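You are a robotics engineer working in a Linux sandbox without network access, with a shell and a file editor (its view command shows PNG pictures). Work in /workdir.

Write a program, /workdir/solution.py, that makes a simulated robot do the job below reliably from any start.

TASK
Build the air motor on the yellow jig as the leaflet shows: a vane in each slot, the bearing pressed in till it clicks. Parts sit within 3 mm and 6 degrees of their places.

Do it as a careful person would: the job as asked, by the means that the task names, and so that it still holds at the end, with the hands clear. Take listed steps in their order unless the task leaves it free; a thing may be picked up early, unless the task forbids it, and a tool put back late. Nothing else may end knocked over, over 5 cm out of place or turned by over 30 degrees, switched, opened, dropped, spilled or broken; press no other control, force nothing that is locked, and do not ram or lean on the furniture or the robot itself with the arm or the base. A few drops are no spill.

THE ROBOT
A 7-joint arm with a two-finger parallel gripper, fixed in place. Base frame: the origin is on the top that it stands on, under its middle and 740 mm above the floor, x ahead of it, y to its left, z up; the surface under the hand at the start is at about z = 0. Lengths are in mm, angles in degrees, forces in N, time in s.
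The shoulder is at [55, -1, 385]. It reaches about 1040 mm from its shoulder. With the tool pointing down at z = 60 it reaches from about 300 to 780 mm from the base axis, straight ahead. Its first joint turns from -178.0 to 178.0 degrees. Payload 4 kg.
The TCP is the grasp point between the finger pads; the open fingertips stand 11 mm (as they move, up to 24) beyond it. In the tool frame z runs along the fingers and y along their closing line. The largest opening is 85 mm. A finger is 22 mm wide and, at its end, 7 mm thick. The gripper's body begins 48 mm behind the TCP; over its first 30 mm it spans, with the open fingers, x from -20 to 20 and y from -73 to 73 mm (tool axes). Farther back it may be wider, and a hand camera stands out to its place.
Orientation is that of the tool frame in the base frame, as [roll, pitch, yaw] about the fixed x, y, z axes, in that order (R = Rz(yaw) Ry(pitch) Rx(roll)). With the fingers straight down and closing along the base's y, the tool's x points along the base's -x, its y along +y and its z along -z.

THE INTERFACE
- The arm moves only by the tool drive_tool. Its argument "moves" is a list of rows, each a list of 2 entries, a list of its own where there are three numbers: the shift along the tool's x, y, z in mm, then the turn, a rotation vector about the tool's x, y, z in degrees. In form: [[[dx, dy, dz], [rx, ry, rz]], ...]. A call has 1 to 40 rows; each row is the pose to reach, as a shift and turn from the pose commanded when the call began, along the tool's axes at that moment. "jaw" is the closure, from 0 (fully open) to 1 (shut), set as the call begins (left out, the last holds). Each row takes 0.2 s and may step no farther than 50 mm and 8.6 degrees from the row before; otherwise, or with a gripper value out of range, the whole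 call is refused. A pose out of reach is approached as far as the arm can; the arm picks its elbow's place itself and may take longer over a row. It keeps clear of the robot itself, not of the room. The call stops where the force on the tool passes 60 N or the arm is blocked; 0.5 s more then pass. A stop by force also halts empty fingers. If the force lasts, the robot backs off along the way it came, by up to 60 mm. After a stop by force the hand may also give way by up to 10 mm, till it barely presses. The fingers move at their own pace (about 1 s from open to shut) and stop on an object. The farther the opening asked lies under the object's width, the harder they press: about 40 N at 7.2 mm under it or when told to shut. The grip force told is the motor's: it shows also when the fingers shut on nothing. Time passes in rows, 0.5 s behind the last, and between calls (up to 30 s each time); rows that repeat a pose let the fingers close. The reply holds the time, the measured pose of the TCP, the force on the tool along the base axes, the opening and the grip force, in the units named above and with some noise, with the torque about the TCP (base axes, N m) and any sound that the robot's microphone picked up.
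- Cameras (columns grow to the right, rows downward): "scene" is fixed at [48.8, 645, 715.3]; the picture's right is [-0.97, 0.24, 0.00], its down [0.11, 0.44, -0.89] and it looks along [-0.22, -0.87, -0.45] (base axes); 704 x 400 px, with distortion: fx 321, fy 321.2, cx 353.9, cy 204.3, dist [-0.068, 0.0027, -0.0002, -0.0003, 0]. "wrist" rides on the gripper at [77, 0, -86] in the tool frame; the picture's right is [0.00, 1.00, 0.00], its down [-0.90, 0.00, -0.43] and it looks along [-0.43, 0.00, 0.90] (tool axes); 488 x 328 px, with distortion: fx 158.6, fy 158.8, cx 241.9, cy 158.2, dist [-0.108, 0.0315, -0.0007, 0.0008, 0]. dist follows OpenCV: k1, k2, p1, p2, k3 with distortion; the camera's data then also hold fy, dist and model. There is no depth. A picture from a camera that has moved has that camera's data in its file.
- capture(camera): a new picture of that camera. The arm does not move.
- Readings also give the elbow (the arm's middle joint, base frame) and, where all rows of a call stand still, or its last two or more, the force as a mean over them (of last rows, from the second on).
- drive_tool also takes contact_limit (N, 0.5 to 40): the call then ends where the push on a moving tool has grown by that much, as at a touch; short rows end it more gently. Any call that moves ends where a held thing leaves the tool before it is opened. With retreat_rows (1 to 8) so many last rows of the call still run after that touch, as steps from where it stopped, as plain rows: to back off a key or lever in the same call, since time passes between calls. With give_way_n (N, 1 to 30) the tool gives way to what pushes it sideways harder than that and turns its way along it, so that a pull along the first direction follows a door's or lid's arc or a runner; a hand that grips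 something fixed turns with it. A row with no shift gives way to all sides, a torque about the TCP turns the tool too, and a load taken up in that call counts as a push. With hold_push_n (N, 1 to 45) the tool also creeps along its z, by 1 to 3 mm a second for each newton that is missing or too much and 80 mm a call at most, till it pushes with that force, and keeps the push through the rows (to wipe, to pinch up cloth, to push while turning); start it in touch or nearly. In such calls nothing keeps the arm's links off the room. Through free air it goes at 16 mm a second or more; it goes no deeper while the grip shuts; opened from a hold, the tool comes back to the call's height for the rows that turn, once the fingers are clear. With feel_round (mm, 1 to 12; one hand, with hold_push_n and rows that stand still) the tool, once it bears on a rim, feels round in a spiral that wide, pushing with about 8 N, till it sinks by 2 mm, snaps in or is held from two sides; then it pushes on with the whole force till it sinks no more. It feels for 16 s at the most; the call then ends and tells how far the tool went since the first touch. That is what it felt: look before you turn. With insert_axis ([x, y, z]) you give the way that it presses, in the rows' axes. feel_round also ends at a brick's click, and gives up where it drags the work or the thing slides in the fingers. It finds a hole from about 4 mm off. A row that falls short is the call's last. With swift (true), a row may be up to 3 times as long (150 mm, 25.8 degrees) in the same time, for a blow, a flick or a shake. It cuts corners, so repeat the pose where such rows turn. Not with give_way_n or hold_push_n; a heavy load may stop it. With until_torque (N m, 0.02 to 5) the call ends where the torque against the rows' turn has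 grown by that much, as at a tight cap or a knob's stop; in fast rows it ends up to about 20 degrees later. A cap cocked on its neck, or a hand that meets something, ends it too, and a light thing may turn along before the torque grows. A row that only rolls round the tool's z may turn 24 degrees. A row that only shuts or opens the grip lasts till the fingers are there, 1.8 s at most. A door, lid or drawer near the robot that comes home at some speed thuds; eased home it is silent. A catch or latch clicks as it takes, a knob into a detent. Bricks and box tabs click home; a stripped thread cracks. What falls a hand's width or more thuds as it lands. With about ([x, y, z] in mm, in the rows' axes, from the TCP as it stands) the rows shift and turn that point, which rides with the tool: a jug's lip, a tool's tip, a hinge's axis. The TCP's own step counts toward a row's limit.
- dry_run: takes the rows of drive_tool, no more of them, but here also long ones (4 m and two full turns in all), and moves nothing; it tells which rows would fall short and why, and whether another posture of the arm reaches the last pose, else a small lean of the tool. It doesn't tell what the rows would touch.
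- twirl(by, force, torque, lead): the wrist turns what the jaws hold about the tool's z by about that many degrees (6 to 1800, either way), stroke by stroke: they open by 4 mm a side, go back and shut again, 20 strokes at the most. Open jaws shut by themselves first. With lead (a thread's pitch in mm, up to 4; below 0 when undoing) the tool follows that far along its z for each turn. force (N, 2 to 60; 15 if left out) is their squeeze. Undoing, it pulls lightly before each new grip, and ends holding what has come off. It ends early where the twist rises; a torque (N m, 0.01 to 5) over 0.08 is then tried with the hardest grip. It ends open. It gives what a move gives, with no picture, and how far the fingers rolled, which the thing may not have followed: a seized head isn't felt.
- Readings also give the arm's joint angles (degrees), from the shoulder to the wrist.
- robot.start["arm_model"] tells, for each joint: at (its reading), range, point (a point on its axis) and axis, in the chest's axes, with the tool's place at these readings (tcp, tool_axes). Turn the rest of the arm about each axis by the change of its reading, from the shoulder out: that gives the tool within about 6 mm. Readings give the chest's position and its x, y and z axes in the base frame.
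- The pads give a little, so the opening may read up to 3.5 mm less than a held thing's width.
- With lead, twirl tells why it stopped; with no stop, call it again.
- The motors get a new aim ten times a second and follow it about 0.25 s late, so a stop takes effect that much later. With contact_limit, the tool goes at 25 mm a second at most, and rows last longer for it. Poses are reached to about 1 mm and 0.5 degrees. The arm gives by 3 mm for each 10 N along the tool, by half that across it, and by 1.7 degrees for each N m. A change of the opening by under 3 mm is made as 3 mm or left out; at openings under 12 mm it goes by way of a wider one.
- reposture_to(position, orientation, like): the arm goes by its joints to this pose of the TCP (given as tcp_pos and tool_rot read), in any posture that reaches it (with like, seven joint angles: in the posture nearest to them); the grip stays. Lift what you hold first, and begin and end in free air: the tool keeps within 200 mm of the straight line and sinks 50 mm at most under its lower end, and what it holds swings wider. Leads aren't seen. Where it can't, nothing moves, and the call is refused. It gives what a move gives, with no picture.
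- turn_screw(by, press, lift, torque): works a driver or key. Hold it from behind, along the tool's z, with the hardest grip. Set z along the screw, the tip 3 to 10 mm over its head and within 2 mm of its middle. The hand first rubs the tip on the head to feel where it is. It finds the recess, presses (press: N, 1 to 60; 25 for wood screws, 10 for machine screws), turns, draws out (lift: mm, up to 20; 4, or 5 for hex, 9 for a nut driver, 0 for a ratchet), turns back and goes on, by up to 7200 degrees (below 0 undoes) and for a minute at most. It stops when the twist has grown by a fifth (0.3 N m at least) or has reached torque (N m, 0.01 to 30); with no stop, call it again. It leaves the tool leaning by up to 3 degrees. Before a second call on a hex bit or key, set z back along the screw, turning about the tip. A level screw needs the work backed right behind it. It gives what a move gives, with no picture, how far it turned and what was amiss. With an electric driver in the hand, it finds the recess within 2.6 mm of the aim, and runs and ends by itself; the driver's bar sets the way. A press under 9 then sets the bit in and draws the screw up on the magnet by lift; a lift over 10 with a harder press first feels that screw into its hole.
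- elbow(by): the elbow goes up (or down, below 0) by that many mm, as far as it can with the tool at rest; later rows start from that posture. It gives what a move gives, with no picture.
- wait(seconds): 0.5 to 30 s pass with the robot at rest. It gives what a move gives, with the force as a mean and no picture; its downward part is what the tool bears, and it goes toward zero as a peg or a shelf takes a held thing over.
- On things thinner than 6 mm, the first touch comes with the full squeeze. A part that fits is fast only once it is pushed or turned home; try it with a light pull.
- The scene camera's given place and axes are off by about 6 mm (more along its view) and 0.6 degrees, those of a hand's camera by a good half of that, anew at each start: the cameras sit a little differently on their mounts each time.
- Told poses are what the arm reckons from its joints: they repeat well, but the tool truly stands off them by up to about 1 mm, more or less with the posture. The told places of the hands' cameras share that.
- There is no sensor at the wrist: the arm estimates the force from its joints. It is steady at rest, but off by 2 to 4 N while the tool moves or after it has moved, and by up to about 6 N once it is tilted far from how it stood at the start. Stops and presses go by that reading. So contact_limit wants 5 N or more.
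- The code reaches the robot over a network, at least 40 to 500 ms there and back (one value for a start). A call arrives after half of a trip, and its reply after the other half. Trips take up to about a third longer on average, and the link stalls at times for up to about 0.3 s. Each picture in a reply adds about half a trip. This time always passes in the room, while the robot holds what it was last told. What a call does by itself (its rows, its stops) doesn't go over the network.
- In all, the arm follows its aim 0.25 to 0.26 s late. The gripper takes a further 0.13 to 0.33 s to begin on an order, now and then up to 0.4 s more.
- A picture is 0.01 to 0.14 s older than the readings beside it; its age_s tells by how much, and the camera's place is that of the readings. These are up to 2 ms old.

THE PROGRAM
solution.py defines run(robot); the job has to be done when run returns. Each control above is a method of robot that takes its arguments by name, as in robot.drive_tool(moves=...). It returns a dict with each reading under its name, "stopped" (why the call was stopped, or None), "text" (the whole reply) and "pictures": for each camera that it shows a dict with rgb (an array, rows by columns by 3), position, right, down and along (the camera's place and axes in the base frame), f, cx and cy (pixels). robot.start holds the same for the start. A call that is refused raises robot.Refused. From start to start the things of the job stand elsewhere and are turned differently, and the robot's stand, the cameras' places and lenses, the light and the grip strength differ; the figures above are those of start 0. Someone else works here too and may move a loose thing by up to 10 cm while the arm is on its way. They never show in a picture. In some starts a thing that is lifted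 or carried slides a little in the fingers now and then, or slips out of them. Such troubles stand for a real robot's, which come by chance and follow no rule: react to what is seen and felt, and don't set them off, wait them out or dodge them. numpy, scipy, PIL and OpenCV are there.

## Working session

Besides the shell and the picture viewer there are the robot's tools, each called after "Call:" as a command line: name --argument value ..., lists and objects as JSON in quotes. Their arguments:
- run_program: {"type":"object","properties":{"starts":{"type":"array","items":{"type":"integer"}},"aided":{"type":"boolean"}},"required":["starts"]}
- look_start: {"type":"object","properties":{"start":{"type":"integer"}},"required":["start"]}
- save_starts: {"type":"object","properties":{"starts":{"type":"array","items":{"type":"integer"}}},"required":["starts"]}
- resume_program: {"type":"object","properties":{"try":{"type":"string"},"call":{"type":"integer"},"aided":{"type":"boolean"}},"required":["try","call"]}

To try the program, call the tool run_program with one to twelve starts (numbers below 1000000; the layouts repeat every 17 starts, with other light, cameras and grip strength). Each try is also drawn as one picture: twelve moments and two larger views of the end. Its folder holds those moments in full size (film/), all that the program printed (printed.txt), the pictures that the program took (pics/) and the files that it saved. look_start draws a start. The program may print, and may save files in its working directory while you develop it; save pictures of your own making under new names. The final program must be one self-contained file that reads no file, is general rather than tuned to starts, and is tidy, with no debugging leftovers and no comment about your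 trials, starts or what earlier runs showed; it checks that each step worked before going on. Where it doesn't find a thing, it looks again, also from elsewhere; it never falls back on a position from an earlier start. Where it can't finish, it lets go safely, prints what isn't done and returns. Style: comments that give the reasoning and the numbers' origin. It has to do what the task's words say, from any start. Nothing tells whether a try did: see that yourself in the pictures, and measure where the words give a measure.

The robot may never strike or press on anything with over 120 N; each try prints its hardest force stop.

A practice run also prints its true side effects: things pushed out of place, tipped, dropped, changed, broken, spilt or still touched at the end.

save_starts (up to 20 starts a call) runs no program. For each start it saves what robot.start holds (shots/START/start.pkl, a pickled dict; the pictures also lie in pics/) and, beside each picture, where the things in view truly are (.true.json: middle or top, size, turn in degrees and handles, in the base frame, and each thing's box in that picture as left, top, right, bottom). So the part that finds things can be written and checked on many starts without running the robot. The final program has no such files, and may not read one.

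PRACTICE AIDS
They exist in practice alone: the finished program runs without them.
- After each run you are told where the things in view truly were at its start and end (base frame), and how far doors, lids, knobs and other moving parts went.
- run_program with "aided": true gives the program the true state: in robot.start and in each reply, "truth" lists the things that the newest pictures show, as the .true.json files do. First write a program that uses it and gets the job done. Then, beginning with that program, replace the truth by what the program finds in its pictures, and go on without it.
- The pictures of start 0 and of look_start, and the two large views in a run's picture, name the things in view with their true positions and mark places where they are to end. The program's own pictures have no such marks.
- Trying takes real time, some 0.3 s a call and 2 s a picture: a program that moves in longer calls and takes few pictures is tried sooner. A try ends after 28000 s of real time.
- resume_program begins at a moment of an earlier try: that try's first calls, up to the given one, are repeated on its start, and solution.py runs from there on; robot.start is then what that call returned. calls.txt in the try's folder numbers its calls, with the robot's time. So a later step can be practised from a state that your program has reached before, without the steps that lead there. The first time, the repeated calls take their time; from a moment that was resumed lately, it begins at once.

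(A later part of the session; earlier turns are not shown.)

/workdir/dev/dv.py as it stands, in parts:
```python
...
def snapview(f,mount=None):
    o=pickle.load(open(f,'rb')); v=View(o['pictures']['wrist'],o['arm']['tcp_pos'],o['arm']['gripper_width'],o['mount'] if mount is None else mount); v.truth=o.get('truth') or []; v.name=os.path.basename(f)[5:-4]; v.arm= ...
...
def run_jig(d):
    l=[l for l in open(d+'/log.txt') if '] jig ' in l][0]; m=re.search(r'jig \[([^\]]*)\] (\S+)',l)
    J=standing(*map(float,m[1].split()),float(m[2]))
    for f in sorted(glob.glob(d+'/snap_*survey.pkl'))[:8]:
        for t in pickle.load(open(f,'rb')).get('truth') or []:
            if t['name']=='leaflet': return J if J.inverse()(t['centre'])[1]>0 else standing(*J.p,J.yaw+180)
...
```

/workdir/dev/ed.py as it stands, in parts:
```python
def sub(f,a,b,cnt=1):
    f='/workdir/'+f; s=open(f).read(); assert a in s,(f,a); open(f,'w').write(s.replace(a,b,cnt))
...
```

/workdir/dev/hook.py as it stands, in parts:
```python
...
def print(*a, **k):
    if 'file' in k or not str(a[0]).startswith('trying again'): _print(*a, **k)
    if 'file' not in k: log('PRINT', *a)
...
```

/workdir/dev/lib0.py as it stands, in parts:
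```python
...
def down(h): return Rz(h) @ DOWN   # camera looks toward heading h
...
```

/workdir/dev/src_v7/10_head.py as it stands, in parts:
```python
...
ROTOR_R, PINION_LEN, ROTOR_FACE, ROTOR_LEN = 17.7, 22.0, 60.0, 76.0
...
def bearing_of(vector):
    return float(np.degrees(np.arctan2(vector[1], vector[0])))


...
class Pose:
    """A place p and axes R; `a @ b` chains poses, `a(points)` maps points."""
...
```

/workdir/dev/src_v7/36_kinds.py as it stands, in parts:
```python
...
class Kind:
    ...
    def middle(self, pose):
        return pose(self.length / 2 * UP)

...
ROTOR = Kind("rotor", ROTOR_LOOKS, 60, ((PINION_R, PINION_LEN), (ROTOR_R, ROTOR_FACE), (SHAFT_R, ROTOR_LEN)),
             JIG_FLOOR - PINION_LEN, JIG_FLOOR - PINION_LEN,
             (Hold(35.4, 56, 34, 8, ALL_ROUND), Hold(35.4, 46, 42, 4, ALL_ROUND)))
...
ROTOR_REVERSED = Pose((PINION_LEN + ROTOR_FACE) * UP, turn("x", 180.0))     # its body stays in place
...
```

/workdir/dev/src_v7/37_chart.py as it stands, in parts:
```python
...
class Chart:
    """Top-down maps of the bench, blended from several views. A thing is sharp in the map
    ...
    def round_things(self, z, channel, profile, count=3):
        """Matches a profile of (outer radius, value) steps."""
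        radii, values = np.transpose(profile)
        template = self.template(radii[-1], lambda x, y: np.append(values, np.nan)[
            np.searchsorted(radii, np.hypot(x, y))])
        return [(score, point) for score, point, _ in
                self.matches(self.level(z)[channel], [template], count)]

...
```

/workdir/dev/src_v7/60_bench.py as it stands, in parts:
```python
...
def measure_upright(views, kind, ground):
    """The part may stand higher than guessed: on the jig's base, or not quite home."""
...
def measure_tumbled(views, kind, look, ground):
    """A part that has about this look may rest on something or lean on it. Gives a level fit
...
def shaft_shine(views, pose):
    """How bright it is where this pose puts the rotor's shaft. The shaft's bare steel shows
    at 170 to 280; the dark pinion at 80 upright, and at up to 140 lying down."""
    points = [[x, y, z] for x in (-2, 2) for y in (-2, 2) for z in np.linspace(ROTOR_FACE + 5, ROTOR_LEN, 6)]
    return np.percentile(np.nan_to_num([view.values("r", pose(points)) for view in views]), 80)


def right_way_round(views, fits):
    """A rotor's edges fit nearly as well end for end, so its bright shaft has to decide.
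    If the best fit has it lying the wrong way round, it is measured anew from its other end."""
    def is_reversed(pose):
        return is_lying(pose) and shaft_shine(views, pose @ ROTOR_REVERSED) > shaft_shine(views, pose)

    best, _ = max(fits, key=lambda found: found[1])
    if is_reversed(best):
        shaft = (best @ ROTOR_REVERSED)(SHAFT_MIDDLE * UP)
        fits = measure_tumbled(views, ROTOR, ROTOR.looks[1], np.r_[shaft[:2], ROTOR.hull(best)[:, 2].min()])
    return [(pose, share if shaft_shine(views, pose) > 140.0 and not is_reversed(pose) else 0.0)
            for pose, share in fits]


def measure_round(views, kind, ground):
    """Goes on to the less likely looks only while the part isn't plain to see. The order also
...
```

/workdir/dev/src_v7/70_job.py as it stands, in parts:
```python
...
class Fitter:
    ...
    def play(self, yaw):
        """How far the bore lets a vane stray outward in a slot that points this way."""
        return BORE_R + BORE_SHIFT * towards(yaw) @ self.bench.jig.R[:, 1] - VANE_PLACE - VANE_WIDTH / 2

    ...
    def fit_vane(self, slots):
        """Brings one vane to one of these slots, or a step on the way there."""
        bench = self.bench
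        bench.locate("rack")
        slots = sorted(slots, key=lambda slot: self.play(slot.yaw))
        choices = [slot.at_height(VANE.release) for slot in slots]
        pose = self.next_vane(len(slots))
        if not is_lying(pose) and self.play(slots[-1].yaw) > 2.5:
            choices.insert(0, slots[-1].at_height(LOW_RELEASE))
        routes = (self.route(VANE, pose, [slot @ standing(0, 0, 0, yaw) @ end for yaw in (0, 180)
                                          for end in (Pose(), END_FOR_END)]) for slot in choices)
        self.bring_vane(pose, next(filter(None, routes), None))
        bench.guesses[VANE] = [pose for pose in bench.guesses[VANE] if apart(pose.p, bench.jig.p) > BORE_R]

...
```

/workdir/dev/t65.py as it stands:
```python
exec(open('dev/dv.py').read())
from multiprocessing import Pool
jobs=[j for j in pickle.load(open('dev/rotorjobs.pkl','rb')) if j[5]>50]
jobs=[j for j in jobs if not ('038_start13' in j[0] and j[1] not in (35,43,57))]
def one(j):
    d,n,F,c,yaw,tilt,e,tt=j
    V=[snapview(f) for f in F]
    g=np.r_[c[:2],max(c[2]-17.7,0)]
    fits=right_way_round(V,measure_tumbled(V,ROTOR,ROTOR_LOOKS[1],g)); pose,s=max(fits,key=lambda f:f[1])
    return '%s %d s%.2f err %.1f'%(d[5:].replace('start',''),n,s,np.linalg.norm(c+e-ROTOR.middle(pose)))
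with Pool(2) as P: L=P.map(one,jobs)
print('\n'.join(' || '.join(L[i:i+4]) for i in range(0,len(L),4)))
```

```bash
cd /workdir && cat > dev/t76.py <<'EOF'
exec(open('dev/dv.py').read())
from types import SimpleNamespace as NS
d='runs/063_start111'
J=run_jig(d)
S=[snapview(glob.glob(f'{d}/snap_{n:03d}*')[0]) for n in range(49,58)]
chart=Chart(S,J); se=[(4.5, 180), (6, 100), (12, 50)]
print([(round(s,2),p.round()) for s,p in chart.round_things(ROTOR_LEN,'grey',se)])
print([(round(s,2),p.round()) for s,p in chart.round_things(ROTOR_R,'grey',se)])
g=chart.round_things(ROTOR_R,'grey',se)[0][1]
V=[snapview(glob.glob(f'{d}/snap_{n:03d}*')[0]) for n in (58,59)]
ground=np.r_[g[:2],0]
fits=measure_upright(V,ROTOR,ground)
for look in ROTOR.looks: fits+=measure_tumbled(V,ROTOR,look,ground)
for pose,share in fits:
    print(ROTOR.middle(pose).round(1),round(bearing_of(pose.R[:,2])),round(pose.R[2,2],2),'%.2f'%share,round(shaft_shine(V,pose)),round(shaft_shine(V,pose@ROTOR_REVERSED)))
EOF
python3 dev/t76.py
```

```text
[(0.7, array([ 359., -294.,    0.])), (0.48, array([ 464., -212.,    0.])), (0.47, array([ 487., -275.,    0.]))]
[(0.7, array([ 349., -324.,    0.])), (0.61, array([ 478., -264.,    0.])), (0.55, array([ 384., -204.,    0.]))]
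[ 350.1 -332.9   38. ] 0 1.0 0.26 100 61
[ 347.1 -337.4   41.6] 0 1.0 0.30 117 59
[ 352.5 -334.7   46. ] 0 1.0 0.21 103 55
[ 347.1 -337.3   41.8] 90 1.0 0.28 120 64
[ 347.1 -337.6   41.9] 90 1.0 0.19 122 62
[ 326.  -343.    17.7] 39 -0.0 0.82 152 102
[ 325.5 -343.5   18.4] 40 -0.06 0.73 156 104
```

```bash
cd /workdir && cat > dev/t76.py <<'EOF'
exec(open('dev/dv.py').read())
d='runs/063_start111'
V=[snapview(glob.glob(f'{d}/snap_{n:03d}*')[0]) for n in (58,59)]
ground=np.array([359,-294,0.])
fits=measure_upright(V,ROTOR,ground)
for look in ROTOR.looks: fits+=measure_tumbled(V,ROTOR,look,ground)
def pr(fits):
  for pose,share in fits:
    print(ROTOR.middle(pose).round(1),round(bearing_of(pose.R[:,2])),round(pose.R[2,2],2),'%.2f'%share,round(shaft_shine(V,pose)),round(shaft_shine(V,pose@ROTOR_REVERSED)))
pr(fits); print(); pr(right_way_round(V,fits))
EOF
python3 dev/t76.py; cat dev/t66.py
```

```text
[ 363.  -301.8   38. ] 0 1.0 0.04 102 88
[ 357.5 -288.1   41.9] 0 1.0 0.03 100 103
[ 361.6 -303.8   46. ] 0 1.0 0.06 103 88
[ 379.  -265.4   65.5] 103 1.0 0.25 192 98
[ 375.1 -281.3   69. ] 81 0.87 0.23 194 102
[ 319.1 -334.5   17.6] 43 -0.0 0.36 71 80
[ 315.8 -332.9   21. ] 43 -0.06 0.33 78 87

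[ 329.8 -338.1   17.4] -140 0.0 0.00 100 139
[ 330.3 -339.5   18.4] -140 0.04 0.00 103 156
exec(open('dev/dv.py').read())
F=sorted(glob.glob('runs/0[3-5]*/snap_*look_at_hold-set_in.pkl'))
F=[f for f in F if not ('058_start96' in f and int(f.split('snap_')[1][:3]) not in (20,21,22,120,162,163))]
K={k.name:k for k in (ROTOR,CYLINDER,PLATE,BEARING)}
N={'rotor': 'slotted rotor', 'cylinder': 'motor cylinder', 'end plate': 'end plate', 'bearing': 'rotor bearing'}
def one(f):
    o=pickle.load(open(f,'rb')); v=snapview(f); kind=K[o['meta'][0]]; exp=Pose(*o['meta'][1:])
    T=[t for t in v.truth if t['name']==N[kind.name]]
    if not T: return ''
    T=T[0]; tool=v.tool; out='%s %s %-5s tilt %2d:'%(f[5:16].replace('start',''),f.split('snap_')[1][:3],kind.name[:5],T['tilt'])
    def rep(p,s):
        e=p.R.T@(T['centre']-kind.middle(p)); return ' | s%.2f t%2.0f r%.1f z%+.1f'%(s,np.degrees(np.arccos(p.R[2,2].clip(-1,1))),np.hypot(*e[:2]),e[2])
    edges=kind.looks[0].edges
    p,_=scan([v],edges,[exp],12.,.5,axes=np.array([UP,.1*tool.R[:,1]]))
    out+=rep(*fit_free([v],edges,p,kind.length,(.7,.7,2.),(1.,1.,2.)))
    for back in (4,8,14):
        pivot=exp.inverse()(tool((tip_reach(v.opening)-back)*UP))*UP
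        poses=[exp.swung(a*tool.R[:,1],pivot) for a in range(-40,41,2)]
        p,_=scan([v],edges,poses,12.,.5,axes=np.array([UP,.1*tool.R[:,1]]))
        out+=rep(*fit_free([v],edges,p,kind.length,(.7,.7,2.),(1.,1.,2.)))
    return out
from multiprocessing import Pool
with Pool(2) as P: print('\n'.join(filter(None,P.map(one,F))))
```

```bash
cd /workdir && python3 - <<'EOF'
exec(open('dev/ed.py').read())
sub('src/60_bench.py','''    """How bright it is where this pose puts the rotor's shaft. The shaft's bare steel shows
    at 170 to 280; the dark pinion at 80 upright, and at up to 140 lying down."""''','''    """How bright it is where this pose puts the rotor's shaft. Upright, its bare steel shows at 170
    or more and the dark pinion at 80. Lying, it may be as dull as 120, but outshines the pinion."""''')
sub('src/60_bench.py','shaft_shine(views, pose) > 140.0','shaft_shine(views, pose) > 110.0')
EOF
cat dev/ed.py; time python3 dev/t65.py; python3 - <<'EOF'
exec(open('/workdir/dev/dv.py').read())
d='runs/063_start111'
for ns,g in (((35,36),(351,-333.5)),((60,61),(349,-324))):
    V=[snapview(glob.glob(f'{d}/snap_{n:03d}*')[0]) for n in ns]
    pose,s=max(measure_round(V,ROTOR,np.r_[g,0.]),key=lambda f:f[1]); print(ROTOR.middle(pose),s)
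EOF
```

```text
def sub(f,a,b,cnt=1):
    f='/workdir/'+f; s=open(f).read(); assert a in s,(f,a); open(f,'w').write(s.replace(a,b,cnt))
def between(f,a,b,new):
    f='/workdir/'+f; s=open(f).read(); i=s.index(a); j=s.index(b,i) if b else len(s); open(f,'w').write(s[:i]+new+s[j:])
030_9 18 s0.78 err 0.9 || 030_9 21 s0.54 err 9.5 || 036_0 32 s0.76 err 0.4 || 036_0 34 s0.65 err 1.8
036_10 31 s0.70 err 1.6 || 036_10 33 s0.63 err 1.3 || 036_12 35 s0.65 err 0.9 || 036_12 37 s0.74 err 0.8
036_13 31 s0.00 err 80.5 || 036_2 31 s0.73 err 0.7 || 036_7 31 s0.66 err 2.1 || 036_7 33 s0.61 err 2.4
036_8 35 s0.72 err 2.3 || 036_8 37 s0.72 err 1.4 || 038_10 35 s0.72 err 0.8 || 038_12 35 s0.00 err 7.0
038_12 37 s0.80 err 1.0 || 038_12 39 s0.73 err 1.1 || 038_12 41 s0.75 err 1.3 || 038_12 43 s0.77 err 2.2
038_13 35 s0.79 err 1.1 || 038_13 43 s0.84 err 1.0 || 038_13 57 s0.81 err 1.0 || 038_2 35 s0.87 err 0.9
038_7 39 s0.35 err 45.6 || 038_7 41 s0.74 err 0.6 || 039_10 35 s0.75 err 0.7 || 039_12 35 s0.71 err 1.7
039_13 35 s0.30 err 65.0 || 039_13 37 s0.71 err 1.5 || 039_2 37 s0.76 err 0.5 || 039_2 39 s0.75 err 1.2
039_5 35 s0.73 err 0.9 || 039_5 37 s0.75 err 1.3 || 039_5 39 s0.79 err 0.9 || 039_7 35 s0.69 err 2.4
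039_7 37 s0.74 err 2.2 || 039_7 43 s0.72 err 0.5 || 039_8 35 s0.80 err 0.7 || 039_8 37 s0.77 err 0.4
039_8 49 s0.78 err 0.7 || 040_26 18 s0.79 err 0.8 || 040_26 20 s0.82 err 0.4 || 043_43 18 s0.82 err 0.7
043_43 20 s0.76 err 1.7 || 043_45 24 s0.74 err 2.2 || 043_45 26 s0.76 err 2.2 || 045_60 18 s0.56 err 3.2
045_60 20 s0.71 err 0.4 || 048_77 18 s0.73 err 1.8 || 048_77 30 s0.70 err 1.4 || 048_77 35 s0.60 err 1.8
048_77 37 s0.71 err 1.3 || 048_77 53 s0.70 err 3.4 || 048_77 55 s0.78 err 1.3 || 053_80 35 s0.86 err 0.5
053_80 37 s0.80 err 0.8 || 058_96 24 s0.85 err 0.6 || 058_96 26 s0.83 err 0.9
[ 325.81528346 -342.88255839   17.69508193] 0.828409090909091
[ 325.73641088 -343.48421947   18.98321972] 0.728409090909091
real	7m41.663s
user	14m4.922s
sys	0m0.380s
```

```bash
cd /workdir && python3 - <<'EOF'
exec(open('dev/ed.py').read())
sub('src/70_job.py','''        slots = sorted(slots, key=lambda slot: self.play(slot.yaw))
        choices''','''        # A vane that touches its slot's inner end as it is let go gets flicked outward. So it is
        # kept clear of that end by the arm's error, as far as the bore allows.
        slots = [slot @ Pose([min(0.7, self.play(slot.yaw) / 2 - 0.4), 0.0, 0.0])
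                 for slot in sorted(slots, key=lambda slot: self.play(slot.yaw))]
        choices''')
EOF
bash dev/mk.sh; cat dev/t70.py | head -30; cat dev/sum.py
```

```text
built
import glob,re,numpy as np,collections
rows=[]; fin=[]
def V(l):
    return [(int(a),float(b)) for a,b in re.findall(r'(\d+):([\d.]+)(?![\d.]*@)',l.split('| V')[1])] if '| V' in l else None
for f in sorted(glob.glob('runs/0[4-6]*/log.txt')):
    prev=None; last=None; taps=[]; route=None; turned=False
    for l in open(f):
        if '] motor' in l:
            v=V(l)
            if v is None: continue
            if prev is not None and route and len(v)==len(prev)+1 and not turned and taps:
                new=[x for x in v if all(abs((x[0]-y[0]+180)%360-180)>25 for y in prev)]
                if len(new)==1: rows.append((f[5:16].replace('start',''),route,round(new[0][0]/60)%6*60,new[0][1],taps))
            prev=v; last=v; taps=[]; route=None; turned=False
        elif 'route vane' in l:
            route=(l.split(' w ')[1].split('.')[0],l.split('to [')[1].split(']')[0].split()[2].split('.')[0],l.split('] [')[1].strip())
        elif '] tap (' in l: taps.append(l.split('] tap ')[1].strip())
        elif '] turn ' in l: turned=True
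    if last and len(last)==6: fin.append((max(r for a,r in last),f[5:17]))
for rel in ('49','71'):
  for a in range(0,360,60):
    r=np.array([x[3] for x in rows if x[1][1]==rel and x[2]==a])
    if len(r): print(rel,a,len(r),'mean %.2f'%r.mean(),np.histogram(r,[10,12,13,14,14.7,15.6,20])[0])
print(len(fin),sorted(fin)[::-1][:14])
for x in rows:
    if x[3]>14.6: print(x)
import sys,glob,re
for d in sorted(glob.glob(f'runs/{sys.argv[1]}_*')):
    o=[]
    for l in open(d+'/log.txt'):
        n=l[1:l.index(']')]
        if 'PRINT' in l: o.append(n+':'+l.split('PRINT')[1].strip().replace('trying again: ','!').replace('the ','')[:34])
        elif 'DROP' in l: o.append('DROP'+l.split('at')[1].strip())
        elif 'left the tool' in l: o.append('SLIP')
        elif 'measure vane' in l:
            m=re.search(r'\[([^\]]*)\] \S+ share (\S+) (tilt \d+ roll \d+)?',l.split('measure vane')[1]); t=re.search(r'true-est \[([^\]]*)\]',l)
            o.append('V(z%.0f %s %s e%s)'%(float(m[1].split()[2]),m[2],(m[3] or '').replace('tilt ','t').replace(' roll ','r'),'%.0f'%sum(float(x)**2 for x in t[1].split())**.5 if t else '?'))
        elif 'route vane' in l: o.append('w'+l.split(' w ')[1].split('.')[0]+'>'+l.split('to [')[1].split(']')[0].split()[2].split('.')[0])
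        elif '] tap (' in l and float(re.search(r'left (\S+)',l)[1])>5: o.append('x')
        elif 'survey {' in l: o.append('S')
    s=re.sub(r'(( \S+)\2{2,})',lambda m:m[2]+'*%d'%(len(m[1])//len(m[2])),' '+' '.join(o))
    print(d[5:],s[:int(sys.argv[2]) if len(sys.argv)>2 else 900])
```

Call:
run_program --starts '[111,77,113,116,117,118,119,120,121,122,123,124]' --aided true

```text
start 111: the program ran to its end; ended at 670 s after 266 calls; force stops 0; side effects: none; picture: runs/064_start111/film.png
truly, at the start (base frame, mm): slotted rotor middle [591.0, -278.0, 18.0], turned -124.0 degrees; motor cylinder middle [362.0, -192.0, 19.0], turned 38.0 degrees; fibre vane middle [508.0, -423.0, 25.0], turned 78.0 degrees; fibre vane middle [543.0, -430.0, 25.0], turned 78.0 degrees; fibre vane middle [578.0, -437.0, 25.0], turned 78.0 degrees; fibre vane middle [613.0, -445.0, 25.0], turned 78.0 degrees; fibre vane middle [649.0, -452.0, 25.0], turned 78.0 degrees; fibre vane middle [684.0, -460.0, 25.0], turned 78.0 degrees; end plate middle [504.0, -117.0, 8.0], turned 16.0 degrees; rotor bearing middle [695.0, -311.0, 4.0], turned 74.0 degrees; leaflet middle [742.0, -25.0, 133.0], turned -40.0 degrees; rotor block middle [389.0, -35.0, 15.0], turned -45.0 degrees
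truly, at the end (base frame, mm): slotted rotor middle [488.0, -219.0, 58.0], turned 15.0 degrees; motor cylinder middle [488.0, -219.0, 61.0], turned -45.0 degrees; end plate middle [488.0, -220.0, 88.0], turned -45.0 degrees; rotor bearing middle [488.0, -220.0, 92.0], turned 67.0 degrees; rotor block middle [389.0, -35.0, 15.0], turned -45.0 degrees; vane rack middle [595.0, -441.0, 10.0], turned -12.0 degrees; leaflet middle [742.0, -25.0, 133.0], turned -40.0 degrees
All parts are in, and the bearing has clicked.

start 77: the program ran to its end; ended at 752 s after 327 calls; force stops 0; side effects: none; picture: runs/064_start77/film.png
truly, at the start (base frame, mm): slotted rotor middle [591.0, -278.0, 18.0], turned -124.0 degrees; motor cylinder middle [362.0, -192.0, 19.0], turned 38.0 degrees; fibre vane middle [507.0, -423.0, 25.0], turned 78.0 degrees; fibre vane middle [543.0, -430.0, 25.0], turned 78.0 degrees; fibre vane middle [578.0, -438.0, 25.0], turned 78.0 degrees; fibre vane middle [613.0, -445.0, 25.0], turned 78.0 degrees; fibre vane middle [648.0, -453.0, 25.0], turned 78.0 degrees; fibre vane middle [684.0, -460.0, 25.0], turned 78.0 degrees; end plate middle [504.0, -118.0, 8.0], turned 16.0 degrees; rotor bearing middle [695.0, -311.0, 4.0], turned 74.0 degrees; leaflet middle [742.0, -25.0, 133.0], turned -40.0 degrees; rotor block middle [389.0, -35.0, 15.0], turned -45.0 degrees; vane rack middle [596.0, -441.0, 10.0], turned -12.0 degrees
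truly, at the end (base frame, mm): slotted rotor middle [488.0, -219.0, 58.0], turned 134.0 degrees; motor cylinder middle [488.0, -219.0, 61.0], turned -45.0 degrees; end plate middle [488.0, -219.0, 88.0], turned -44.0 degrees; rotor bearing middle [488.0, -219.0, 92.0], turned 56.0 degrees; rotor block middle [389.0, -35.0, 15.0], turned -45.0 degrees; vane rack middle [595.0, -441.0, 10.0], turned -12.0 degrees; leaflet middle [742.0, -25.0, 133.0], turned -40.0 degrees
All parts are in, and the bearing has clicked.

start 113: the program ran to its end; ended at 541 s after 237 calls; force stops 0; side effects: none; picture: runs/064_start113/film.png
truly, at the start (base frame, mm): slotted rotor middle [451.0, 175.0, 38.0], turned 68.0 degrees; motor cylinder middle [291.0, -107.0, 19.0], turned -58.0 degrees; fibre vane middle [590.0, -10.0, 25.0], turned 90.0 degrees; fibre vane middle [626.0, -10.0, 25.0], turned 90.0 degrees; fibre vane middle [662.0, -10.0, 25.0], turned 90.0 degrees; fibre vane middle [698.0, -10.0, 25.0], turned 90.0 degrees; fibre vane middle [734.0, -10.0, 25.0], turned 90.0 degrees; end plate middle [792.0, 176.0, 8.0], turned -160.0 degrees; rotor bearing middle [668.0, -120.0, 4.0], turned 109.0 degrees; leaflet middle [501.0, 369.0, 133.0], turned 4.0 degrees; rotor block middle [250.0, 100.0, 15.0], turned 0.0 degrees; vane rack middle [680.0, -10.0, 10.0], turned 0.0 degrees
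truly, at the end (base frame, mm): slotted rotor middle [450.0, 40.0, 58.0], turned 179.0 degrees; motor cylinder middle [450.0, 40.0, 61.0], turned 0.0 degrees; end plate middle [450.0, 40.0, 88.0], turned 0.0 degrees; rotor bearing middle [450.0, 40.0, 92.0], turned 128.0 degrees; rotor block middle [250.0, 100.0, 15.0], turned 0.0 degrees; vane rack middle [679.0, -10.0, 10.0], turned 0.0 degrees; leaflet middle [501.0, 369.0, 133.0], turned 4.0 degrees
All parts are in, and the bearing has clicked.

start 116: the program ran to its end; ended at 1004 s after 409 calls; force stops 0; side effects: none; picture: runs/064_start116/film.png
truly, at the start (base frame, mm): slotted rotor middle [571.0, -203.0, 38.0], turned -47.0 degrees; motor cylinder middle [478.0, -27.0, 19.0], turned 165.0 degrees; end plate middle [725.0, -509.0, 8.0], turned 166.0 degrees; rotor bearing middle [679.0, -372.0, 4.0], turned 90.0 degrees; vane rack middle [407.0, -389.0, 10.0], turned -71.0 degrees
truly, at the end (base frame, mm): slotted rotor middle [453.0, -184.0, 58.0], turned 14.0 degrees; motor cylinder middle [453.0, -184.0, 61.0], turned -45.0 degrees; end plate middle [453.0, -184.0, 88.0], turned -48.0 degrees; rotor bearing middle [453.0, -184.0, 92.0], turned 80.0 degrees; rotor block middle [354.0, 0.0, 15.0], turned -45.0 degrees; vane rack middle [407.0, -389.0, 10.0], turned -71.0 degrees; leaflet middle [649.0, 75.0, 133.0], turned -39.0 degrees
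All parts are in, and the bearing has clicked.

start 117: the program ran to its end; ended at 1454 s after 637 calls; force stops 0; side effects: none; picture: runs/064_start117/film.png
truly, at the start (base frame, mm): slotted rotor middle [303.0, 390.0, 38.0], turned -64.0 degrees; motor cylinder middle [468.0, 94.0, 19.0], turned 133.0 degrees; fibre vane middle [472.0, 189.0, 25.0], turned 115.0 degrees; fibre vane middle [504.0, 205.0, 25.0], turned 115.0 degrees; fibre vane middle [537.0, 220.0, 25.0], turned 115.0 degrees; fibre vane middle [570.0, 235.0, 25.0], turned 115.0 degrees; fibre vane middle [602.0, 250.0, 25.0], turned 115.0 degrees; fibre vane middle [635.0, 265.0, 25.0], turned 115.0 degrees; end plate middle [637.0, 565.0, 8.0], turned -26.0 degrees; rotor bearing middle [270.0, 325.0, 4.0], turned -164.0 degrees; vane rack middle [553.0, 227.0, 10.0], turned 25.0 degrees
truly, at the end (base frame, mm): slotted rotor middle [361.0, 276.0, 58.0], turned 45.0 degrees; motor cylinder middle [361.0, 276.0, 61.0], turned 44.0 degrees; end plate middle [361.0, 276.0, 88.0], turned 46.0 degrees; rotor bearing middle [361.0, 276.0, 92.0], turned -150.0 degrees; vane rack middle [553.0, 227.0, 10.0], turned 25.0 degrees; rotor block middle [177.0, 177.0, 15.0], turned 45.0 degrees; leaflet middle [123.0, 521.0, 133.0], turned 44.0 degrees
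All parts are in, and the bearing has clicked.

start 118: the program ran to its end; ended at 593 s after 268 calls; force stops 0; side effects: none; picture: runs/064_start118/film.png
truly, at the start (base frame, mm): slotted rotor middle [408.0, -248.0, 38.0], turned -111.0 degrees; motor cylinder middle [371.0, -131.0, 19.0], turned -104.0 degrees; end plate middle [646.0, -68.0, 8.0], turned 37.0 degrees; rotor bearing middle [541.0, -477.0, 4.0], turned -69.0 degrees
truly, at the end (base frame, mm): slotted rotor middle [523.0, -184.0, 58.0], turned -45.0 degrees; motor cylinder middle [523.0, -184.0, 61.0], turned -45.0 degrees; end plate middle [523.0, -184.0, 88.0], turned -45.0 degrees; rotor bearing middle [523.0, -184.0, 92.0], turned -42.0 degrees; rotor block middle [424.0, 0.0, 15.0], turned -45.0 degrees; vane rack middle [650.0, -364.0, 10.0], turned -41.0 degrees; leaflet middle [819.0, -4.0, 133.0], turned -44.0 degrees
All parts are in, and the bearing has clicked.

start 119: the program ran to its end; ended at 761 s after 314 calls; force stops 0; side effects: none; picture: runs/064_start119/film.png
truly, at the start (base frame, mm): slotted rotor middle [591.0, -326.0, 38.0], turned -67.0 degrees; motor cylinder middle [387.0, -353.0, 19.0], turned 144.0 degrees; fibre vane middle [553.0, -405.0, 25.0], turned 41.0 degrees; fibre vane middle [576.0, -432.0, 25.0], turned 41.0 degrees; fibre vane middle [600.0, -459.0, 25.0], turned 41.0 degrees; fibre vane middle [624.0, -486.0, 25.0], turned 41.0 degrees; fibre vane middle [648.0, -513.0, 25.0], turned 41.0 degrees; fibre vane middle [672.0, -540.0, 25.0], turned 41.0 degrees; end plate middle [529.0, -187.0, 8.0], turned -117.0 degrees; rotor bearing middle [443.0, -565.0, 4.0],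 turned -164.0 degrees; leaflet middle [705.0, -115.0, 133.0], turned -41.0 degrees; rotor block middle [354.0, -71.0, 15.0], turned -45.0 degrees
truly, at the end (base frame, mm): slotted rotor middle [452.0, -254.0, 58.0], turned -44.0 degrees; motor cylinder middle [452.0, -254.0, 61.0], turned -45.0 degrees; end plate middle [453.0, -254.0, 88.0], turned -45.0 degrees; rotor bearing middle [453.0, -254.0, 92.0], turned -140.0 degrees; rotor block middle [354.0, -71.0, 15.0], turned -45.0 degrees; leaflet middle [705.0, -115.0, 133.0], turned -41.0 degrees; vane rack middle [611.0, -471.0, 10.0], turned -48.0 degrees
All parts are in, and the bearing has clicked.

start 120: the program ran to its end; ended at 522 s after 233 calls; force stops 0; side effects: none; picture: runs/064_start120/film.png
truly, at the start (base frame, mm): slotted rotor middle [381.0, -291.0, 38.0], turned -26.0 degrees; motor cylinder middle [483.0, 52.0, 19.0], turned -14.0 degrees; fibre vane middle [565.0, -343.0, 25.0], turned 73.0 degrees; fibre vane middle [600.0, -353.0, 25.0], turned 73.0 degrees; fibre vane middle [634.0, -364.0, 25.0], turned 73.0 degrees; fibre vane middle [669.0, -374.0, 25.0], turned 73.0 degrees; fibre vane middle [703.0, -384.0, 25.0], turned 73.0 degrees; fibre vane middle [738.0, -394.0, 25.0], turned 73.0 degrees; end plate middle [542.0, -484.0, 8.0], turned 125.0 degrees; rotor bearing middle [483.0, -285.0, 4.0], turned -175.0 degrees; leaflet middle [755.0, 4.0, 133.0], turned -45.0 degrees; rotor block middle [354.0, 0.0, 15.0], turned -45.0 degrees
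truly, at the end (base frame, mm): slotted rotor middle [453.0, -184.0, 58.0], turned 75.0 degrees; motor cylinder middle [453.0, -184.0, 61.0], turned -44.0 degrees; end plate middle [453.0, -184.0, 88.0], turned -46.0 degrees; rotor bearing middle [453.0, -184.0, 92.0], turned -156.0 degrees; rotor block middle [354.0, 0.0, 15.0], turned -45.0 degrees; vane rack middle [651.0, -369.0, 10.0], turned -17.0 degrees; leaflet middle [755.0, 4.0, 133.0], turned -45.0 degrees
All parts are in, and the bearing has clicked.

start 121: the program ran to its end; ended at 679 s after 296 calls; force stops 0; side effects: none; picture: runs/064_start121/film.png
truly, at the start (base frame, mm): slotted rotor middle [335.0, -153.0, 46.0], turned 58.0 degrees; motor cylinder middle [251.0, -202.0, 19.0], turned 54.0 degrees; fibre vane middle [519.0, -232.0, 25.0], turned 46.0 degrees; fibre vane middle [545.0, -257.0, 25.0], turned 46.0 degrees; fibre vane middle [571.0, -282.0, 25.0], turned 46.0 degrees; fibre vane middle [597.0, -307.0, 25.0], turned 46.0 degrees; fibre vane middle [623.0, -332.0, 25.0], turned 46.0 degrees; fibre vane middle [649.0, -357.0, 25.0], turned 46.0 degrees; end plate middle [366.0, -316.0, 8.0], turned 174.0 degrees; rotor bearing middle [533.0, -64.0, 4.0], turned -140.0 degrees; leaflet middle [538.0, 120.0, 133.0], turned -43.0 degrees; rotor block middle [283.0, 0.0, 15.0], turned -45.0 degrees
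truly, at the end (base frame, mm): slotted rotor middle [382.0, -184.0, 58.0], turned 135.0 degrees; motor cylinder middle [382.0, -184.0, 61.0], turned -44.0 degrees; end plate middle [382.0, -183.0, 88.0], turned -44.0 degrees; rotor bearing middle [382.0, -183.0, 92.0], turned 142.0 degrees; rotor block middle [283.0, 0.0, 15.0], turned -45.0 degrees; vane rack middle [584.0, -294.0, 10.0], turned -44.0 degrees; leaflet middle [538.0, 120.0, 133.0], turned -43.0 degrees
All parts are in, and the bearing has clicked.

start 122: the program ran to its end; ended at 648 s after 292 calls; force stops 0; side effects: none; picture: runs/064_start122/film.png
truly, at the start (base frame, mm): slotted rotor middle [104.0, -249.0, 38.0], turned 101.0 degrees; motor cylinder middle [16.0, -390.0, 19.0], turned 179.0 degrees; fibre vane middle [216.0, -632.0, 25.0], turned -9.0 degrees; fibre vane middle [210.0, -667.0, 25.0], turned -9.0 degrees; fibre vane middle [204.0, -703.0, 25.0], turned -9.0 degrees; fibre vane middle [199.0, -738.0, 25.0], turned -9.0 degrees; fibre vane middle [193.0, -774.0, 25.0], turned -9.0 degrees; fibre vane middle [187.0, -809.0, 25.0], turned -9.0 degrees; end plate middle [288.0, -408.0, 8.0], turned -165.0 degrees; rotor bearing middle [102.0, -344.0, 4.0], turned 78.0 degrees; rotor block middle [200.0, -250.0, 15.0], turned -90.0 degrees; vane rack middle [202.0, -720.0, 10.0], turned -99.0 degrees; leaflet middle [484.0, -461.0, 133.0], turned -91.0 degrees
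truly, at the end (base frame, mm): slotted rotor middle [140.0, -450.0, 58.0], turned 149.0 degrees; motor cylinder middle [140.0, -450.0, 61.0], turned -90.0 degrees; end plate middle [140.0, -450.0, 88.0], turned -89.0 degrees; rotor bearing middle [140.0, -450.0, 92.0], turned 122.0 degrees; rotor block middle [200.0, -250.0, 15.0], turned -90.0 degrees; vane rack middle [202.0, -720.0, 10.0], turned -99.0 degrees; leaflet middle [484.0, -461.0, 133.0], turned -91.0 degrees
All parts are in, and the bearing has clicked.

start 123: the program ran to its end; ended at 581 s after 236 calls; force stops 0; side effects: none; picture: runs/064_start123/film.png
truly, at the start (base frame, mm): slotted rotor middle [403.0, -97.0, 38.0], turned 35.0 degrees; motor cylinder middle [353.0, -239.0, 19.0], turned -158.0 degrees; fibre vane middle [497.0, -273.0, 25.0], turned 22.0 degrees; fibre vane middle [510.0, -307.0, 25.0], turned 22.0 degrees; fibre vane middle [524.0, -340.0, 25.0], turned 22.0 degrees; fibre vane middle [537.0, -374.0, 25.0], turned 22.0 degrees; fibre vane middle [550.0, -407.0, 25.0], turned 22.0 degrees; fibre vane middle [564.0, -441.0, 25.0], turned 22.0 degrees; end plate middle [476.0, 65.0, 8.0], turned -46.0 degrees; rotor bearing middle [502.0, -458.0, 4.0], turned -45.0 degrees; vane rack middle [530.0, -357.0, 10.0], turned -68.0 degrees
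truly, at the end (base frame, mm): slotted rotor middle [488.0, -148.0, 58.0], turned 75.0 degrees; motor cylinder middle [488.0, -148.0, 61.0], turned -45.0 degrees; end plate middle [488.0, -148.0, 88.0], turned -45.0 degrees; rotor bearing middle [488.0, -148.0, 92.0], turned -43.0 degrees; rotor block middle [389.0, 36.0, 15.0], turned -45.0 degrees; vane rack middle [530.0, -357.0, 10.0], turned -68.0 degrees; leaflet middle [703.0, 102.0, 133.0], turned -44.0 degrees
All parts are in, and the bearing has clicked.

start 124: the program ran to its end; ended at 534 s after 236 calls; force stops 0; side effects: none; picture: runs/064_start124/film.png
truly, at the start (base frame, mm): slotted rotor middle [326.0, -293.0, 38.0], turned 115.0 degrees; motor cylinder middle [469.0, -137.0, 19.0], turned 68.0 degrees; fibre vane middle [523.0, -403.0, 25.0], turned 70.0 degrees; fibre vane middle [557.0, -415.0, 25.0], turned 70.0 degrees; fibre vane middle [590.0, -428.0, 25.0], turned 70.0 degrees; fibre vane middle [624.0, -440.0, 25.0], turned 70.0 degrees; fibre vane middle [658.0, -453.0, 25.0], turned 70.0 degrees; fibre vane middle [692.0, -465.0, 25.0], turned 70.0 degrees; end plate middle [360.0, -382.0, 8.0], turned 68.0 degrees; rotor bearing middle [638.0, -315.0, 4.0], turned 116.0 degrees
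truly, at the end (base frame, mm): slotted rotor middle [452.0, -255.0, 58.0], turned -164.0 degrees; motor cylinder middle [452.0, -254.0, 61.0], turned -45.0 degrees; end plate middle [453.0, -255.0, 88.0], turned -46.0 degrees; rotor bearing middle [453.0, -255.0, 92.0], turned 124.0 degrees; rotor block middle [354.0, -71.0, 15.0], turned -45.0 degrees; vane rack middle [607.0, -434.0, 10.0], turned -20.0 degrees; leaflet middle [730.0, -142.0, 133.0], turned -49.0 degrees
All parts are in, and the bearing has clicked.
```

```bash
cd /workdir && python3 dev/sum.py 064 1200; for d in runs/064_*; do echo -n "${d:9} "; grep '] motor' $d/log.txt | tail -1 | sed 's/.*yaw/yaw/'; done
```

```text
064_start111  S w3>49*4 w10>71 w10>71 69:All parts are in, and bearing has 
064_start113  S w3>49*5 w10>71 64:All parts are in, and bearing has 
064_start116  S 23:!fingers didn't shut on cylinder S w3>49*4 SLIP 60:!stopped in row 14: held thing lef V(z19 0.35 t82r82 e41) S V(z2 0.95 t90r0 e1) w10>1 V(z2 0.95 t90r0 e1) w10>109 x w3>49 w10>71 SLIP 93:!stopped in row 6: held thing left V(z20 0.56 t90r0 e62) S V(z2 0.94 t90r0 e1) w10>109 123:All parts are in, and bearing has 
064_start117  S w3>49*6 SLIP 54:!stopped in row 17: held thing lef V(z20 0.45 t90r0 e257) S V(z27 0.60  e?) 72:!there is no room to take hold of  V(z24 0.48 t49r49 e?) S V(z10 0.63 t45r45 e?) 90:!there is no room to take hold of  V(z22 0.46 t48r0 e?) S V(z10 0.66 t45r45 e?) 108:!there is no room to take hold of  V(z23 0.54 t44r0 e?) S V(z27 0.63  e?) 126:!there is no room to take hold of  V(z29 0.54 t51r51 e?) S V(z9 0.60 t43r43 e?) 144:!there is no room to take hold of  V(z23 0.48 t41r0 e?) S V(z27 0.65  e?) 162:!there is no room to take hold of  V(z30 0.58 t47r47 e?) 169:!there is no room to take hold of  V(z26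 0.54 t42r42 e285) S V(z27 0.57  e?) V(z30 0.44 t90r0 e172) V(z4 0.39 t83r0 e?) V(z38 0.47  e?) S V(z4 0.36 t82r0 e?) V(z-5 0.45 t37r0 e?) V(z27 0.79  e0) w3>49 SLIP 219:!stopped in row 10: held thing lef S 239:All parts are in, and bearing has 
064_start118  S 23:!fingers didn't shut on cylinder S w3>49*4 w10>71 w10>71 76:All parts are in, and bearing has 
064_start119  S w3>49*3 w10>6 V(z25 0.91  e1) w3>49 w10>6 V(z25 0.97  e2) w3>49 w10>71 80:All parts are in, and bearing has 
064_start120  S w3>49*4 w10>71 w10>71 62:All parts are in, and bearing has 
064_start121  S w3>49 w3>49 SLIP 34:!stopped in row 15: held thing lef V(z25 0.26  e35) S V(z5 0.67 t90r90 e3) w3>109 w3>49*3 SLIP 64:!stopped in row 5: held thing left V(z25 1.04  e1) w3>49 w10>71 87:All parts are in, and bearing has 
064_start122  S w3>49*3 w10>6 V(z25 1.02  e0) w3>49 w10>71 w10>71 61:!fingers didn't shut on end plate S 81:All parts are in, and bearing has 
064_start123  S w3>49*4 w10>71 w10>71 64:All parts are in, and bearing has 
064_start124  S w3>49*4 w10>71 w10>71 62:All parts are in, and bearing has 
064_start77  S w3>49 w3>49 SLIP 39:!stopped in row 5: held thing left V(z25 0.85  e1) w3>49*3 w10>6 V(z25 1.05  e2) w3>49 w10>71 83:All parts are in, and bearing has 
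start111 yaw -0.7 share 0.72 litter 0 ['119:13.2', '179:14.4', '239:12.2', '299:12.4', '359:15.2', '59:13.2'] | V 61:13.3 119:12.6 179:14.1 239:12.6 299:13.3 358:16.3
start113 yaw -1.6 share 0.76 litter 0 ['358:13.4', '58:12.9', '118:14.2', '178:14.7', '238:12.7', '298:13.2'] | V 56:13.0 117:14.8 180:15.0 240:13.9 300:13.9 359:14.0
start116 yaw 0.4 share 0.85 litter 0 ['60:13.2', '120:13.4', '180:12.9', '240:13.7', '300:12.4', '0:13.2'] | V 2:12.7 60:13.3 120:12.4 180:12.0 238:14.6 296:12.6
start117 yaw -0.2 share 0.75 litter 0 ['359:14.4', '59:13.7', '119:14.2', '179:13.7', '239:13.2', '299:13.7'] | V 2:15.6 60:12.4 120:13.3 179:13.5 239:14.6 301:15.5
start118 yaw 0.3 share 0.81 litter 0 ['60:13.7', '120:12.9', '180:12.9', '240:11.9', '300:12.9', '0:14.2'] | V 58:13.3 119:12.6 181:12.7 242:12.6 295:13.6 358:14.1
start119 yaw 1.1 share 0.82 litter 0 ['61:14.2', '121:13.2', '181:13.9', '241:13.4', '301:13.2', '1:14.4'] | V 1:15.6 65:14.6 120:13.6 181:13.5 237:13.6 299:14.3
start120 yaw 0.4 share 0.86 litter 0 ['60:13.7', '120:13.4', '180:13.4', '240:13.7', '300:13.4', '0:13.7'] | V 0:12.7 61:13.6 120:13.3 179:14.1 238:14.3 299:13.6
start121 yaw -0.7 share 0.79 litter 0 ['59:13.2', '119:13.2', '179:13.7', '239:12.4', '299:13.2', '359:13.2'] | V 2:12.7 64:12.6 120:13.3 177:14.1 237:13.3 299:13.6
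start122 yaw -1.4 share 0.78 litter 0 ['118:13.7', '178:13.2', '238:13.4', '298:12.2', '358:13.9', '58:13.2'] | V 60:13.9 117:12.5 178:13.0 238:13.9 299:12.5 357:14.0
start123 yaw 0.1 share 0.84 litter 0 ['60:14.4', '120:13.9', '180:13.7', '240:12.7', '300:12.9', '0:13.2'] | V 57:13.3 121:13.3 182:13.5 242:13.6 298:13.6 357:13.5
start124 yaw 2.0 share 0.84 litter 0 ['61:13.2', '121:13.4', '181:13.9', '241:12.9', '301:12.7', '1:12.7'] | V 2:12.8 59:13.6 122:13.3 180:13.5 244:13.6 300:12.4
start77 yaw -0.9 share 0.80 litter 0 ['59:13.9', '119:13.7', '179:14.2', '239:13.2', '299:12.4', '359:14.7'] | V 60:13.3 117:12.6 178:14.1 238:14.6 301:13.3 358:14.9
```

```bash
cd /workdir && sed -n '/^\[5[0-4]\]/,$p' runs/064_start117/log.txt | grep -v 'look\|^\[[0-9]*\]  *$' | grep 'measure\|PRINT\|route\|HEARD\|motor\|survey' | cut -c1-230 | head -90
```

```text
[50] measure rack [553.1 227.4   0. ] -155.0 share 0.99
[50] route vane w 3.0 14.0 to [350.8 266.1  49.8] [(-90, 0), (2, 0)]
[52] motor [0.1 0.2] yaw 0.7 share 0.74 litter 0 ['60:13.7', '120:14.2', '180:14.2', '240:12.9', '300:13.7'] | V 60:12.4 120:13.3 179:13.5 239:14.6 301:15.5
[54] measure rack [553.1 227.7   0. ] -155.2 share 0.93
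[54] route vane w 3.0 14.0 to [369.8 285.1  49.8] [(-89, 0), (3, 0)]
[54]   short: [23.7 -4.3 15.4] stopped in row 17: the held thing left the tool; the commanded pose is now the measured on [48.0, 38.8, 6.9, 105.4, -7.1, 35.8, 3.1] 
[54] PRINT trying again: stopped in row 17: the held thing left the tool; the commanded pose is now the measured one
[56] motor [-0.  0.] yaw 0.4 share 0.84 litter 0 ['60:13.9', '120:14.2', '180:13.9', '240:13.2', '300:13.7'] | V 60:12.4 120:13.3 179:13.5 239:14.6 301:15.5
[58] measure rack [553.1 227.6   0. ] -155.2 share 0.88
[61] measure vane [648.  272.8  20.5] 25.1 share 0.45 tilt 90 roll 0 | true-est [-252.    51.2    6.5] yaw 8 tilt 0 [0.45, 0.37, 0.19, 0.24]
[69] survey {'end plate': [0.85, 0.38], 'bearing': [0.53, 0.29], 'vane': [0.38, 0.27], 'rack': [0.74, 0.24], 'block': [0.71, 0.42]}
[72] measure vane [253.5 581.6  27. ] 40.1 share 0.60   [0.41, 0.53, 0.6]
[72] PRINT trying again: there is no room to take hold of the vane
[74] motor [-0.  0.] yaw 0.7 share 0.78 litter 0 ['60:13.4', '120:14.4', '180:14.2', '240:13.4', '300:13.9'] | V 60:12.4 120:13.3 179:13.5 239:14.6 301:15.5
[76] measure rack [553.  227.5   0. ] -155.2 share 0.93
[79] measure vane [266.3 576.2  24.1] 25.1 share 0.48 tilt 49 roll 49  [0.39, 0.48, 0.32]
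[87] survey {'end plate': [0.84, 0.37], 'bearing': [0.54, 0.28], 'vane': [0.42, 0.26], 'rack': [0.75, 0.24], 'block': [0.71, 0.45]}
[90] measure vane [254.7 583.9  10.5] -13.7 share 0.63 tilt 45 roll 45  [0.51, 0.63, 0.6]
[90] PRINT trying again: there is no room to take hold of the vane
[92] motor [ 0.3 -0. ] yaw 0.2 share 0.78 litter 0 ['60:13.7', '120:14.2', '180:14.2', '240:13.7', '300:13.7'] | V 60:12.4 120:13.3 179:13.5 239:14.6 301:15.5
[94] measure rack [553.1 227.7   0. ] -155.2 share 0.90
[97] measure vane [267.5 585.1  21.8] 76.2 share 0.46 tilt 48 roll 0  [0.46, 0.45, 0.38]
[105] survey {'end plate': [0.85, 0.37], 'bearing': [0.53, 0.28], 'vane': [0.51, 0.25], 'rack': [0.74, 0.23], 'block': [0.71, 0.44]}
[108] measure vane [256.1 585.1  10.4] -15.5 share 0.66 tilt 45 roll 45  [0.49, 0.66, 0.64]
[108] PRINT trying again: there is no room to take hold of the vane
[110] motor [-0.2  0. ] yaw -0.0 share 0.84 litter 0 ['59:13.4', '119:14.4', '179:13.9', '239:13.4', '299:14.2'] | V 60:12.4 120:13.3 179:13.5 239:14.6 301:15.5
[112] measure rack [553.1 227.5   0. ] -155.1 share 0.91
[115] measure vane [268.6 584.7  22.6] 75.3 share 0.54 tilt 44 roll 0  [0.54, 0.4, 0.41]
[123] survey {'end plate': [0.84, 0.37], 'bearing': [0.53, 0.27], 'vane': [0.42, 0.28], 'rack': [0.74, 0.23], 'block': [0.71, 0.45]}
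[126] measure vane [253.2 582.3  27. ] 39.6 share 0.63   [0.42, 0.59, 0.63]
[126] PRINT trying again: there is no room to take hold of the vane
[128] motor [0.2 0.1] yaw -0.4 share 0.75 litter 0 ['59:13.7', '119:13.9', '179:14.2', '239:12.9', '299:14.2'] | V 60:12.4 120:13.3 179:13.5 239:14.6 301:15.5
[130] measure rack [553.1 227.7   0. ] -155.2 share 0.91
[133] measure vane [268.1 577.1  29.2] 24.0 share 0.54 tilt 51 roll 51  [0.48, 0.54, 0.29]
[141] survey {'end plate': [0.84, 0.38], 'bearing': [0.55, 0.29], 'vane': [0.41, 0.27], 'rack': [0.74, 0.23], 'block': [0.71, 0.45]}
[144] measure vane [252.6 584.6   8.8] -17.7 share 0.60 tilt 43 roll 43  [0.42, 0.6, 0.57]
[144] PRINT trying again: there is no room to take hold of the vane
[146] motor [0.1 0. ] yaw 1.0 share 0.78 litter 0 ['60:13.7', '120:14.2', '180:13.9', '240:13.4', '300:13.9'] | V 60:12.4 120:13.3 179:13.5 239:14.6 301:15.5
[148] measure rack [553.2 227.7   0. ] -155.3 share 0.94
[151] measure vane [269.8 584.7  23.3] 77.6 share 0.48 tilt 41 roll 0  [0.48, 0.41, 0.47]
[159] survey {'end plate': [0.84, 0.38], 'bearing': [0.54, 0.31], 'vane': [0.36, 0.25], 'rack': [0.74, 0.24], 'block': [0.71, 0.44]}
[162] measure vane [252.6 582.3  27. ] 38.6 share 0.65   [0.45, 0.44, 0.65]
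[162] PRINT trying again: there is no room to take hold of the vane
[164] motor [-0.2 -0.2] yaw -0.3 share 0.76 litter 0 ['59:13.4', '119:13.9', '179:13.9', '239:13.2', '299:13.9'] | V 60:12.4 120:13.3 179:13.5 239:14.6 301:15.5
[166] measure rack [553.3 227.6   0. ] -155.1 share 0.90
[169] measure vane [269.1 577.9  29.9] 22.5 share 0.58 tilt 47 roll 47  [0.36, 0.58, 0.3]
[169] PRINT trying again: there is no room to take hold of the vane
[171] motor [0.2 0.1] yaw 0.5 share 0.74 litter 0 ['60:13.4', '120:14.2', '180:13.7', '240:13.2', '300:13.7'] | V 60:12.4 120:13.3 179:13.5 239:14.6 301:15.5
[173] measure rack [553.  227.7   0. ] -155.3 share 0.90
[176] measure vane [267.7 578.6  25.5] 18.1 share 0.54 tilt 42 roll 42 | true-est [ 128.3 -254.6    1.5] yaw 15 tilt 0 [0.39, 0.54, 0.26]
[184] survey {'end plate': [0.85, 0.38], 'bearing': [0.56, 0.27], 'vane': [0.38, 0.26], 'rack': [0.74, 0.22], 'block': [0.72, 0.43]}
[187] measure vane [252.7 582.4  27. ] 40.4 share 0.57   [0.41, 0.42, 0.57]
[190] measure vane [190.5 212.5  30.5] 44.6 share 0.44 tilt 90 roll 0 | true-est [160.5  53.5  30.5] yaw -1 tilt 0 [0.44, 0.42, 0.13]
[193] measure vane [616.7 561.3   3.9] 9.5 share 0.39 tilt 83 roll 0  [0.39, 0.24, 0.19]
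[196] measure vane [657.4 575.4  38. ] 83.0 share 0.47   [0.39, 0.38, 0.47]
[205] survey {'end plate': [0.85, 0.36], 'bearing': [0.58, 0.24], 'vane': [0.25, 0.22], 'rack': [0.68, 0.2], 'block': [0.66, 0.59]}
[208] measure vane [616.5 564.    4.2] 2.1 share 0.36 tilt 82 roll 0  [0.36, 0.2, 0.19]
[211] measure vane [656.7 572.3  -4.6] 19.3 share 0.45 tilt 37 roll 0  [0.45, 0.23, 0.37]
[214] measure vane [395.7 323.9  27. ] 28.5 share 0.79  | true-est [0.3 0.1 0. ] yaw 4 tilt 0 [0.5, 0.23, 0.79]
[214] route vane w 3.0 14.0 to [369.9 285.1  49.8] [(-15, 0), (3, 0)]
[216] motor [-0.1 -0. ] yaw -0.2 share 0.75 litter 0 ['359:14.4', '59:13.7', '119:14.2', '179:13.7', '239:13.2', '299:13.7'] | V 2:15.6 60:12.4 120:13.3 179:13.5 239:14.6 301:15.5
[218] measure end plate [636.5 565.2   7.5] -26.4 share 0.90  | true-est [ 0.5 -0.2  0.5] yaw 0 tilt 0 [0.9, 0.9, 0.9]
[218] route end plate w 32.8 46 to [360.5 275.4  80. ] [(-11, 20), (63, 20)]
[219]   short: [18.6 87.8 96. ] stopped in row 10: the held thing left the tool; the commanded pose is now the measured on [15.8, 55.6, -25.3, 108.0, 25.8, 8.8, 32.8] 
[219] PRINT trying again: stopped in row 10: the held thing left the tool; the commanded pose is now the measured one
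[221] measure end plate [622.8 549.4  19.4] 16.4 share 0.15  | true-est [-176.8 -185.4  -11.4] yaw 10 tilt 0 [0.0, 0.04, 0.04, 0.15, 0.06, 0.0, -0.1]
[229] survey {'end plate': [0.85, 0.36], 'bearing': [0.54, 0.32], 'vane': [0.35, 0.27], 'rack': [0.75, 0.24], 'block': [0.71, 0.46]}
[231] measure end plate [445.7 363.6   7.5] 25.6 share 0.86  | true-est [0.3 0.4 0.5] yaw 0 tilt 0 [0.86, 0.86, 0.44]
[231] route end plate w 32.8 46 to [360.5 275.4  80. ] [(57, 0), (77, 0)]
[234] measure end plate [360.2 275.1  87.8] 43.6 share 0.80  | true-est [-0.2 -0.1  0.2] yaw 2 tilt 0 [0.8, 0.8, 0.57]
[236] measure bearing [269.4 324.9   4. ] 29.0 share 0.96  | true-est [ 0.6  0.1 -0. ] yaw -13 tilt 0 [0.96, 0.96, 0.65]
[236] route bearing w 26 40 to [360.5 275.4  93.3] [(-28, 0), (2, 0)]
[239] measure bearing [360.9 276.   93.3] 29.8 share 0.95  | true-est [ 0.1 -0.  -0.3] yaw 0 tilt 0 [0.95, 0.94, 0.6]
[239]   HEARD snap t 1451.2
[239] PRINT All parts are in, and the bearing has clicked.
```

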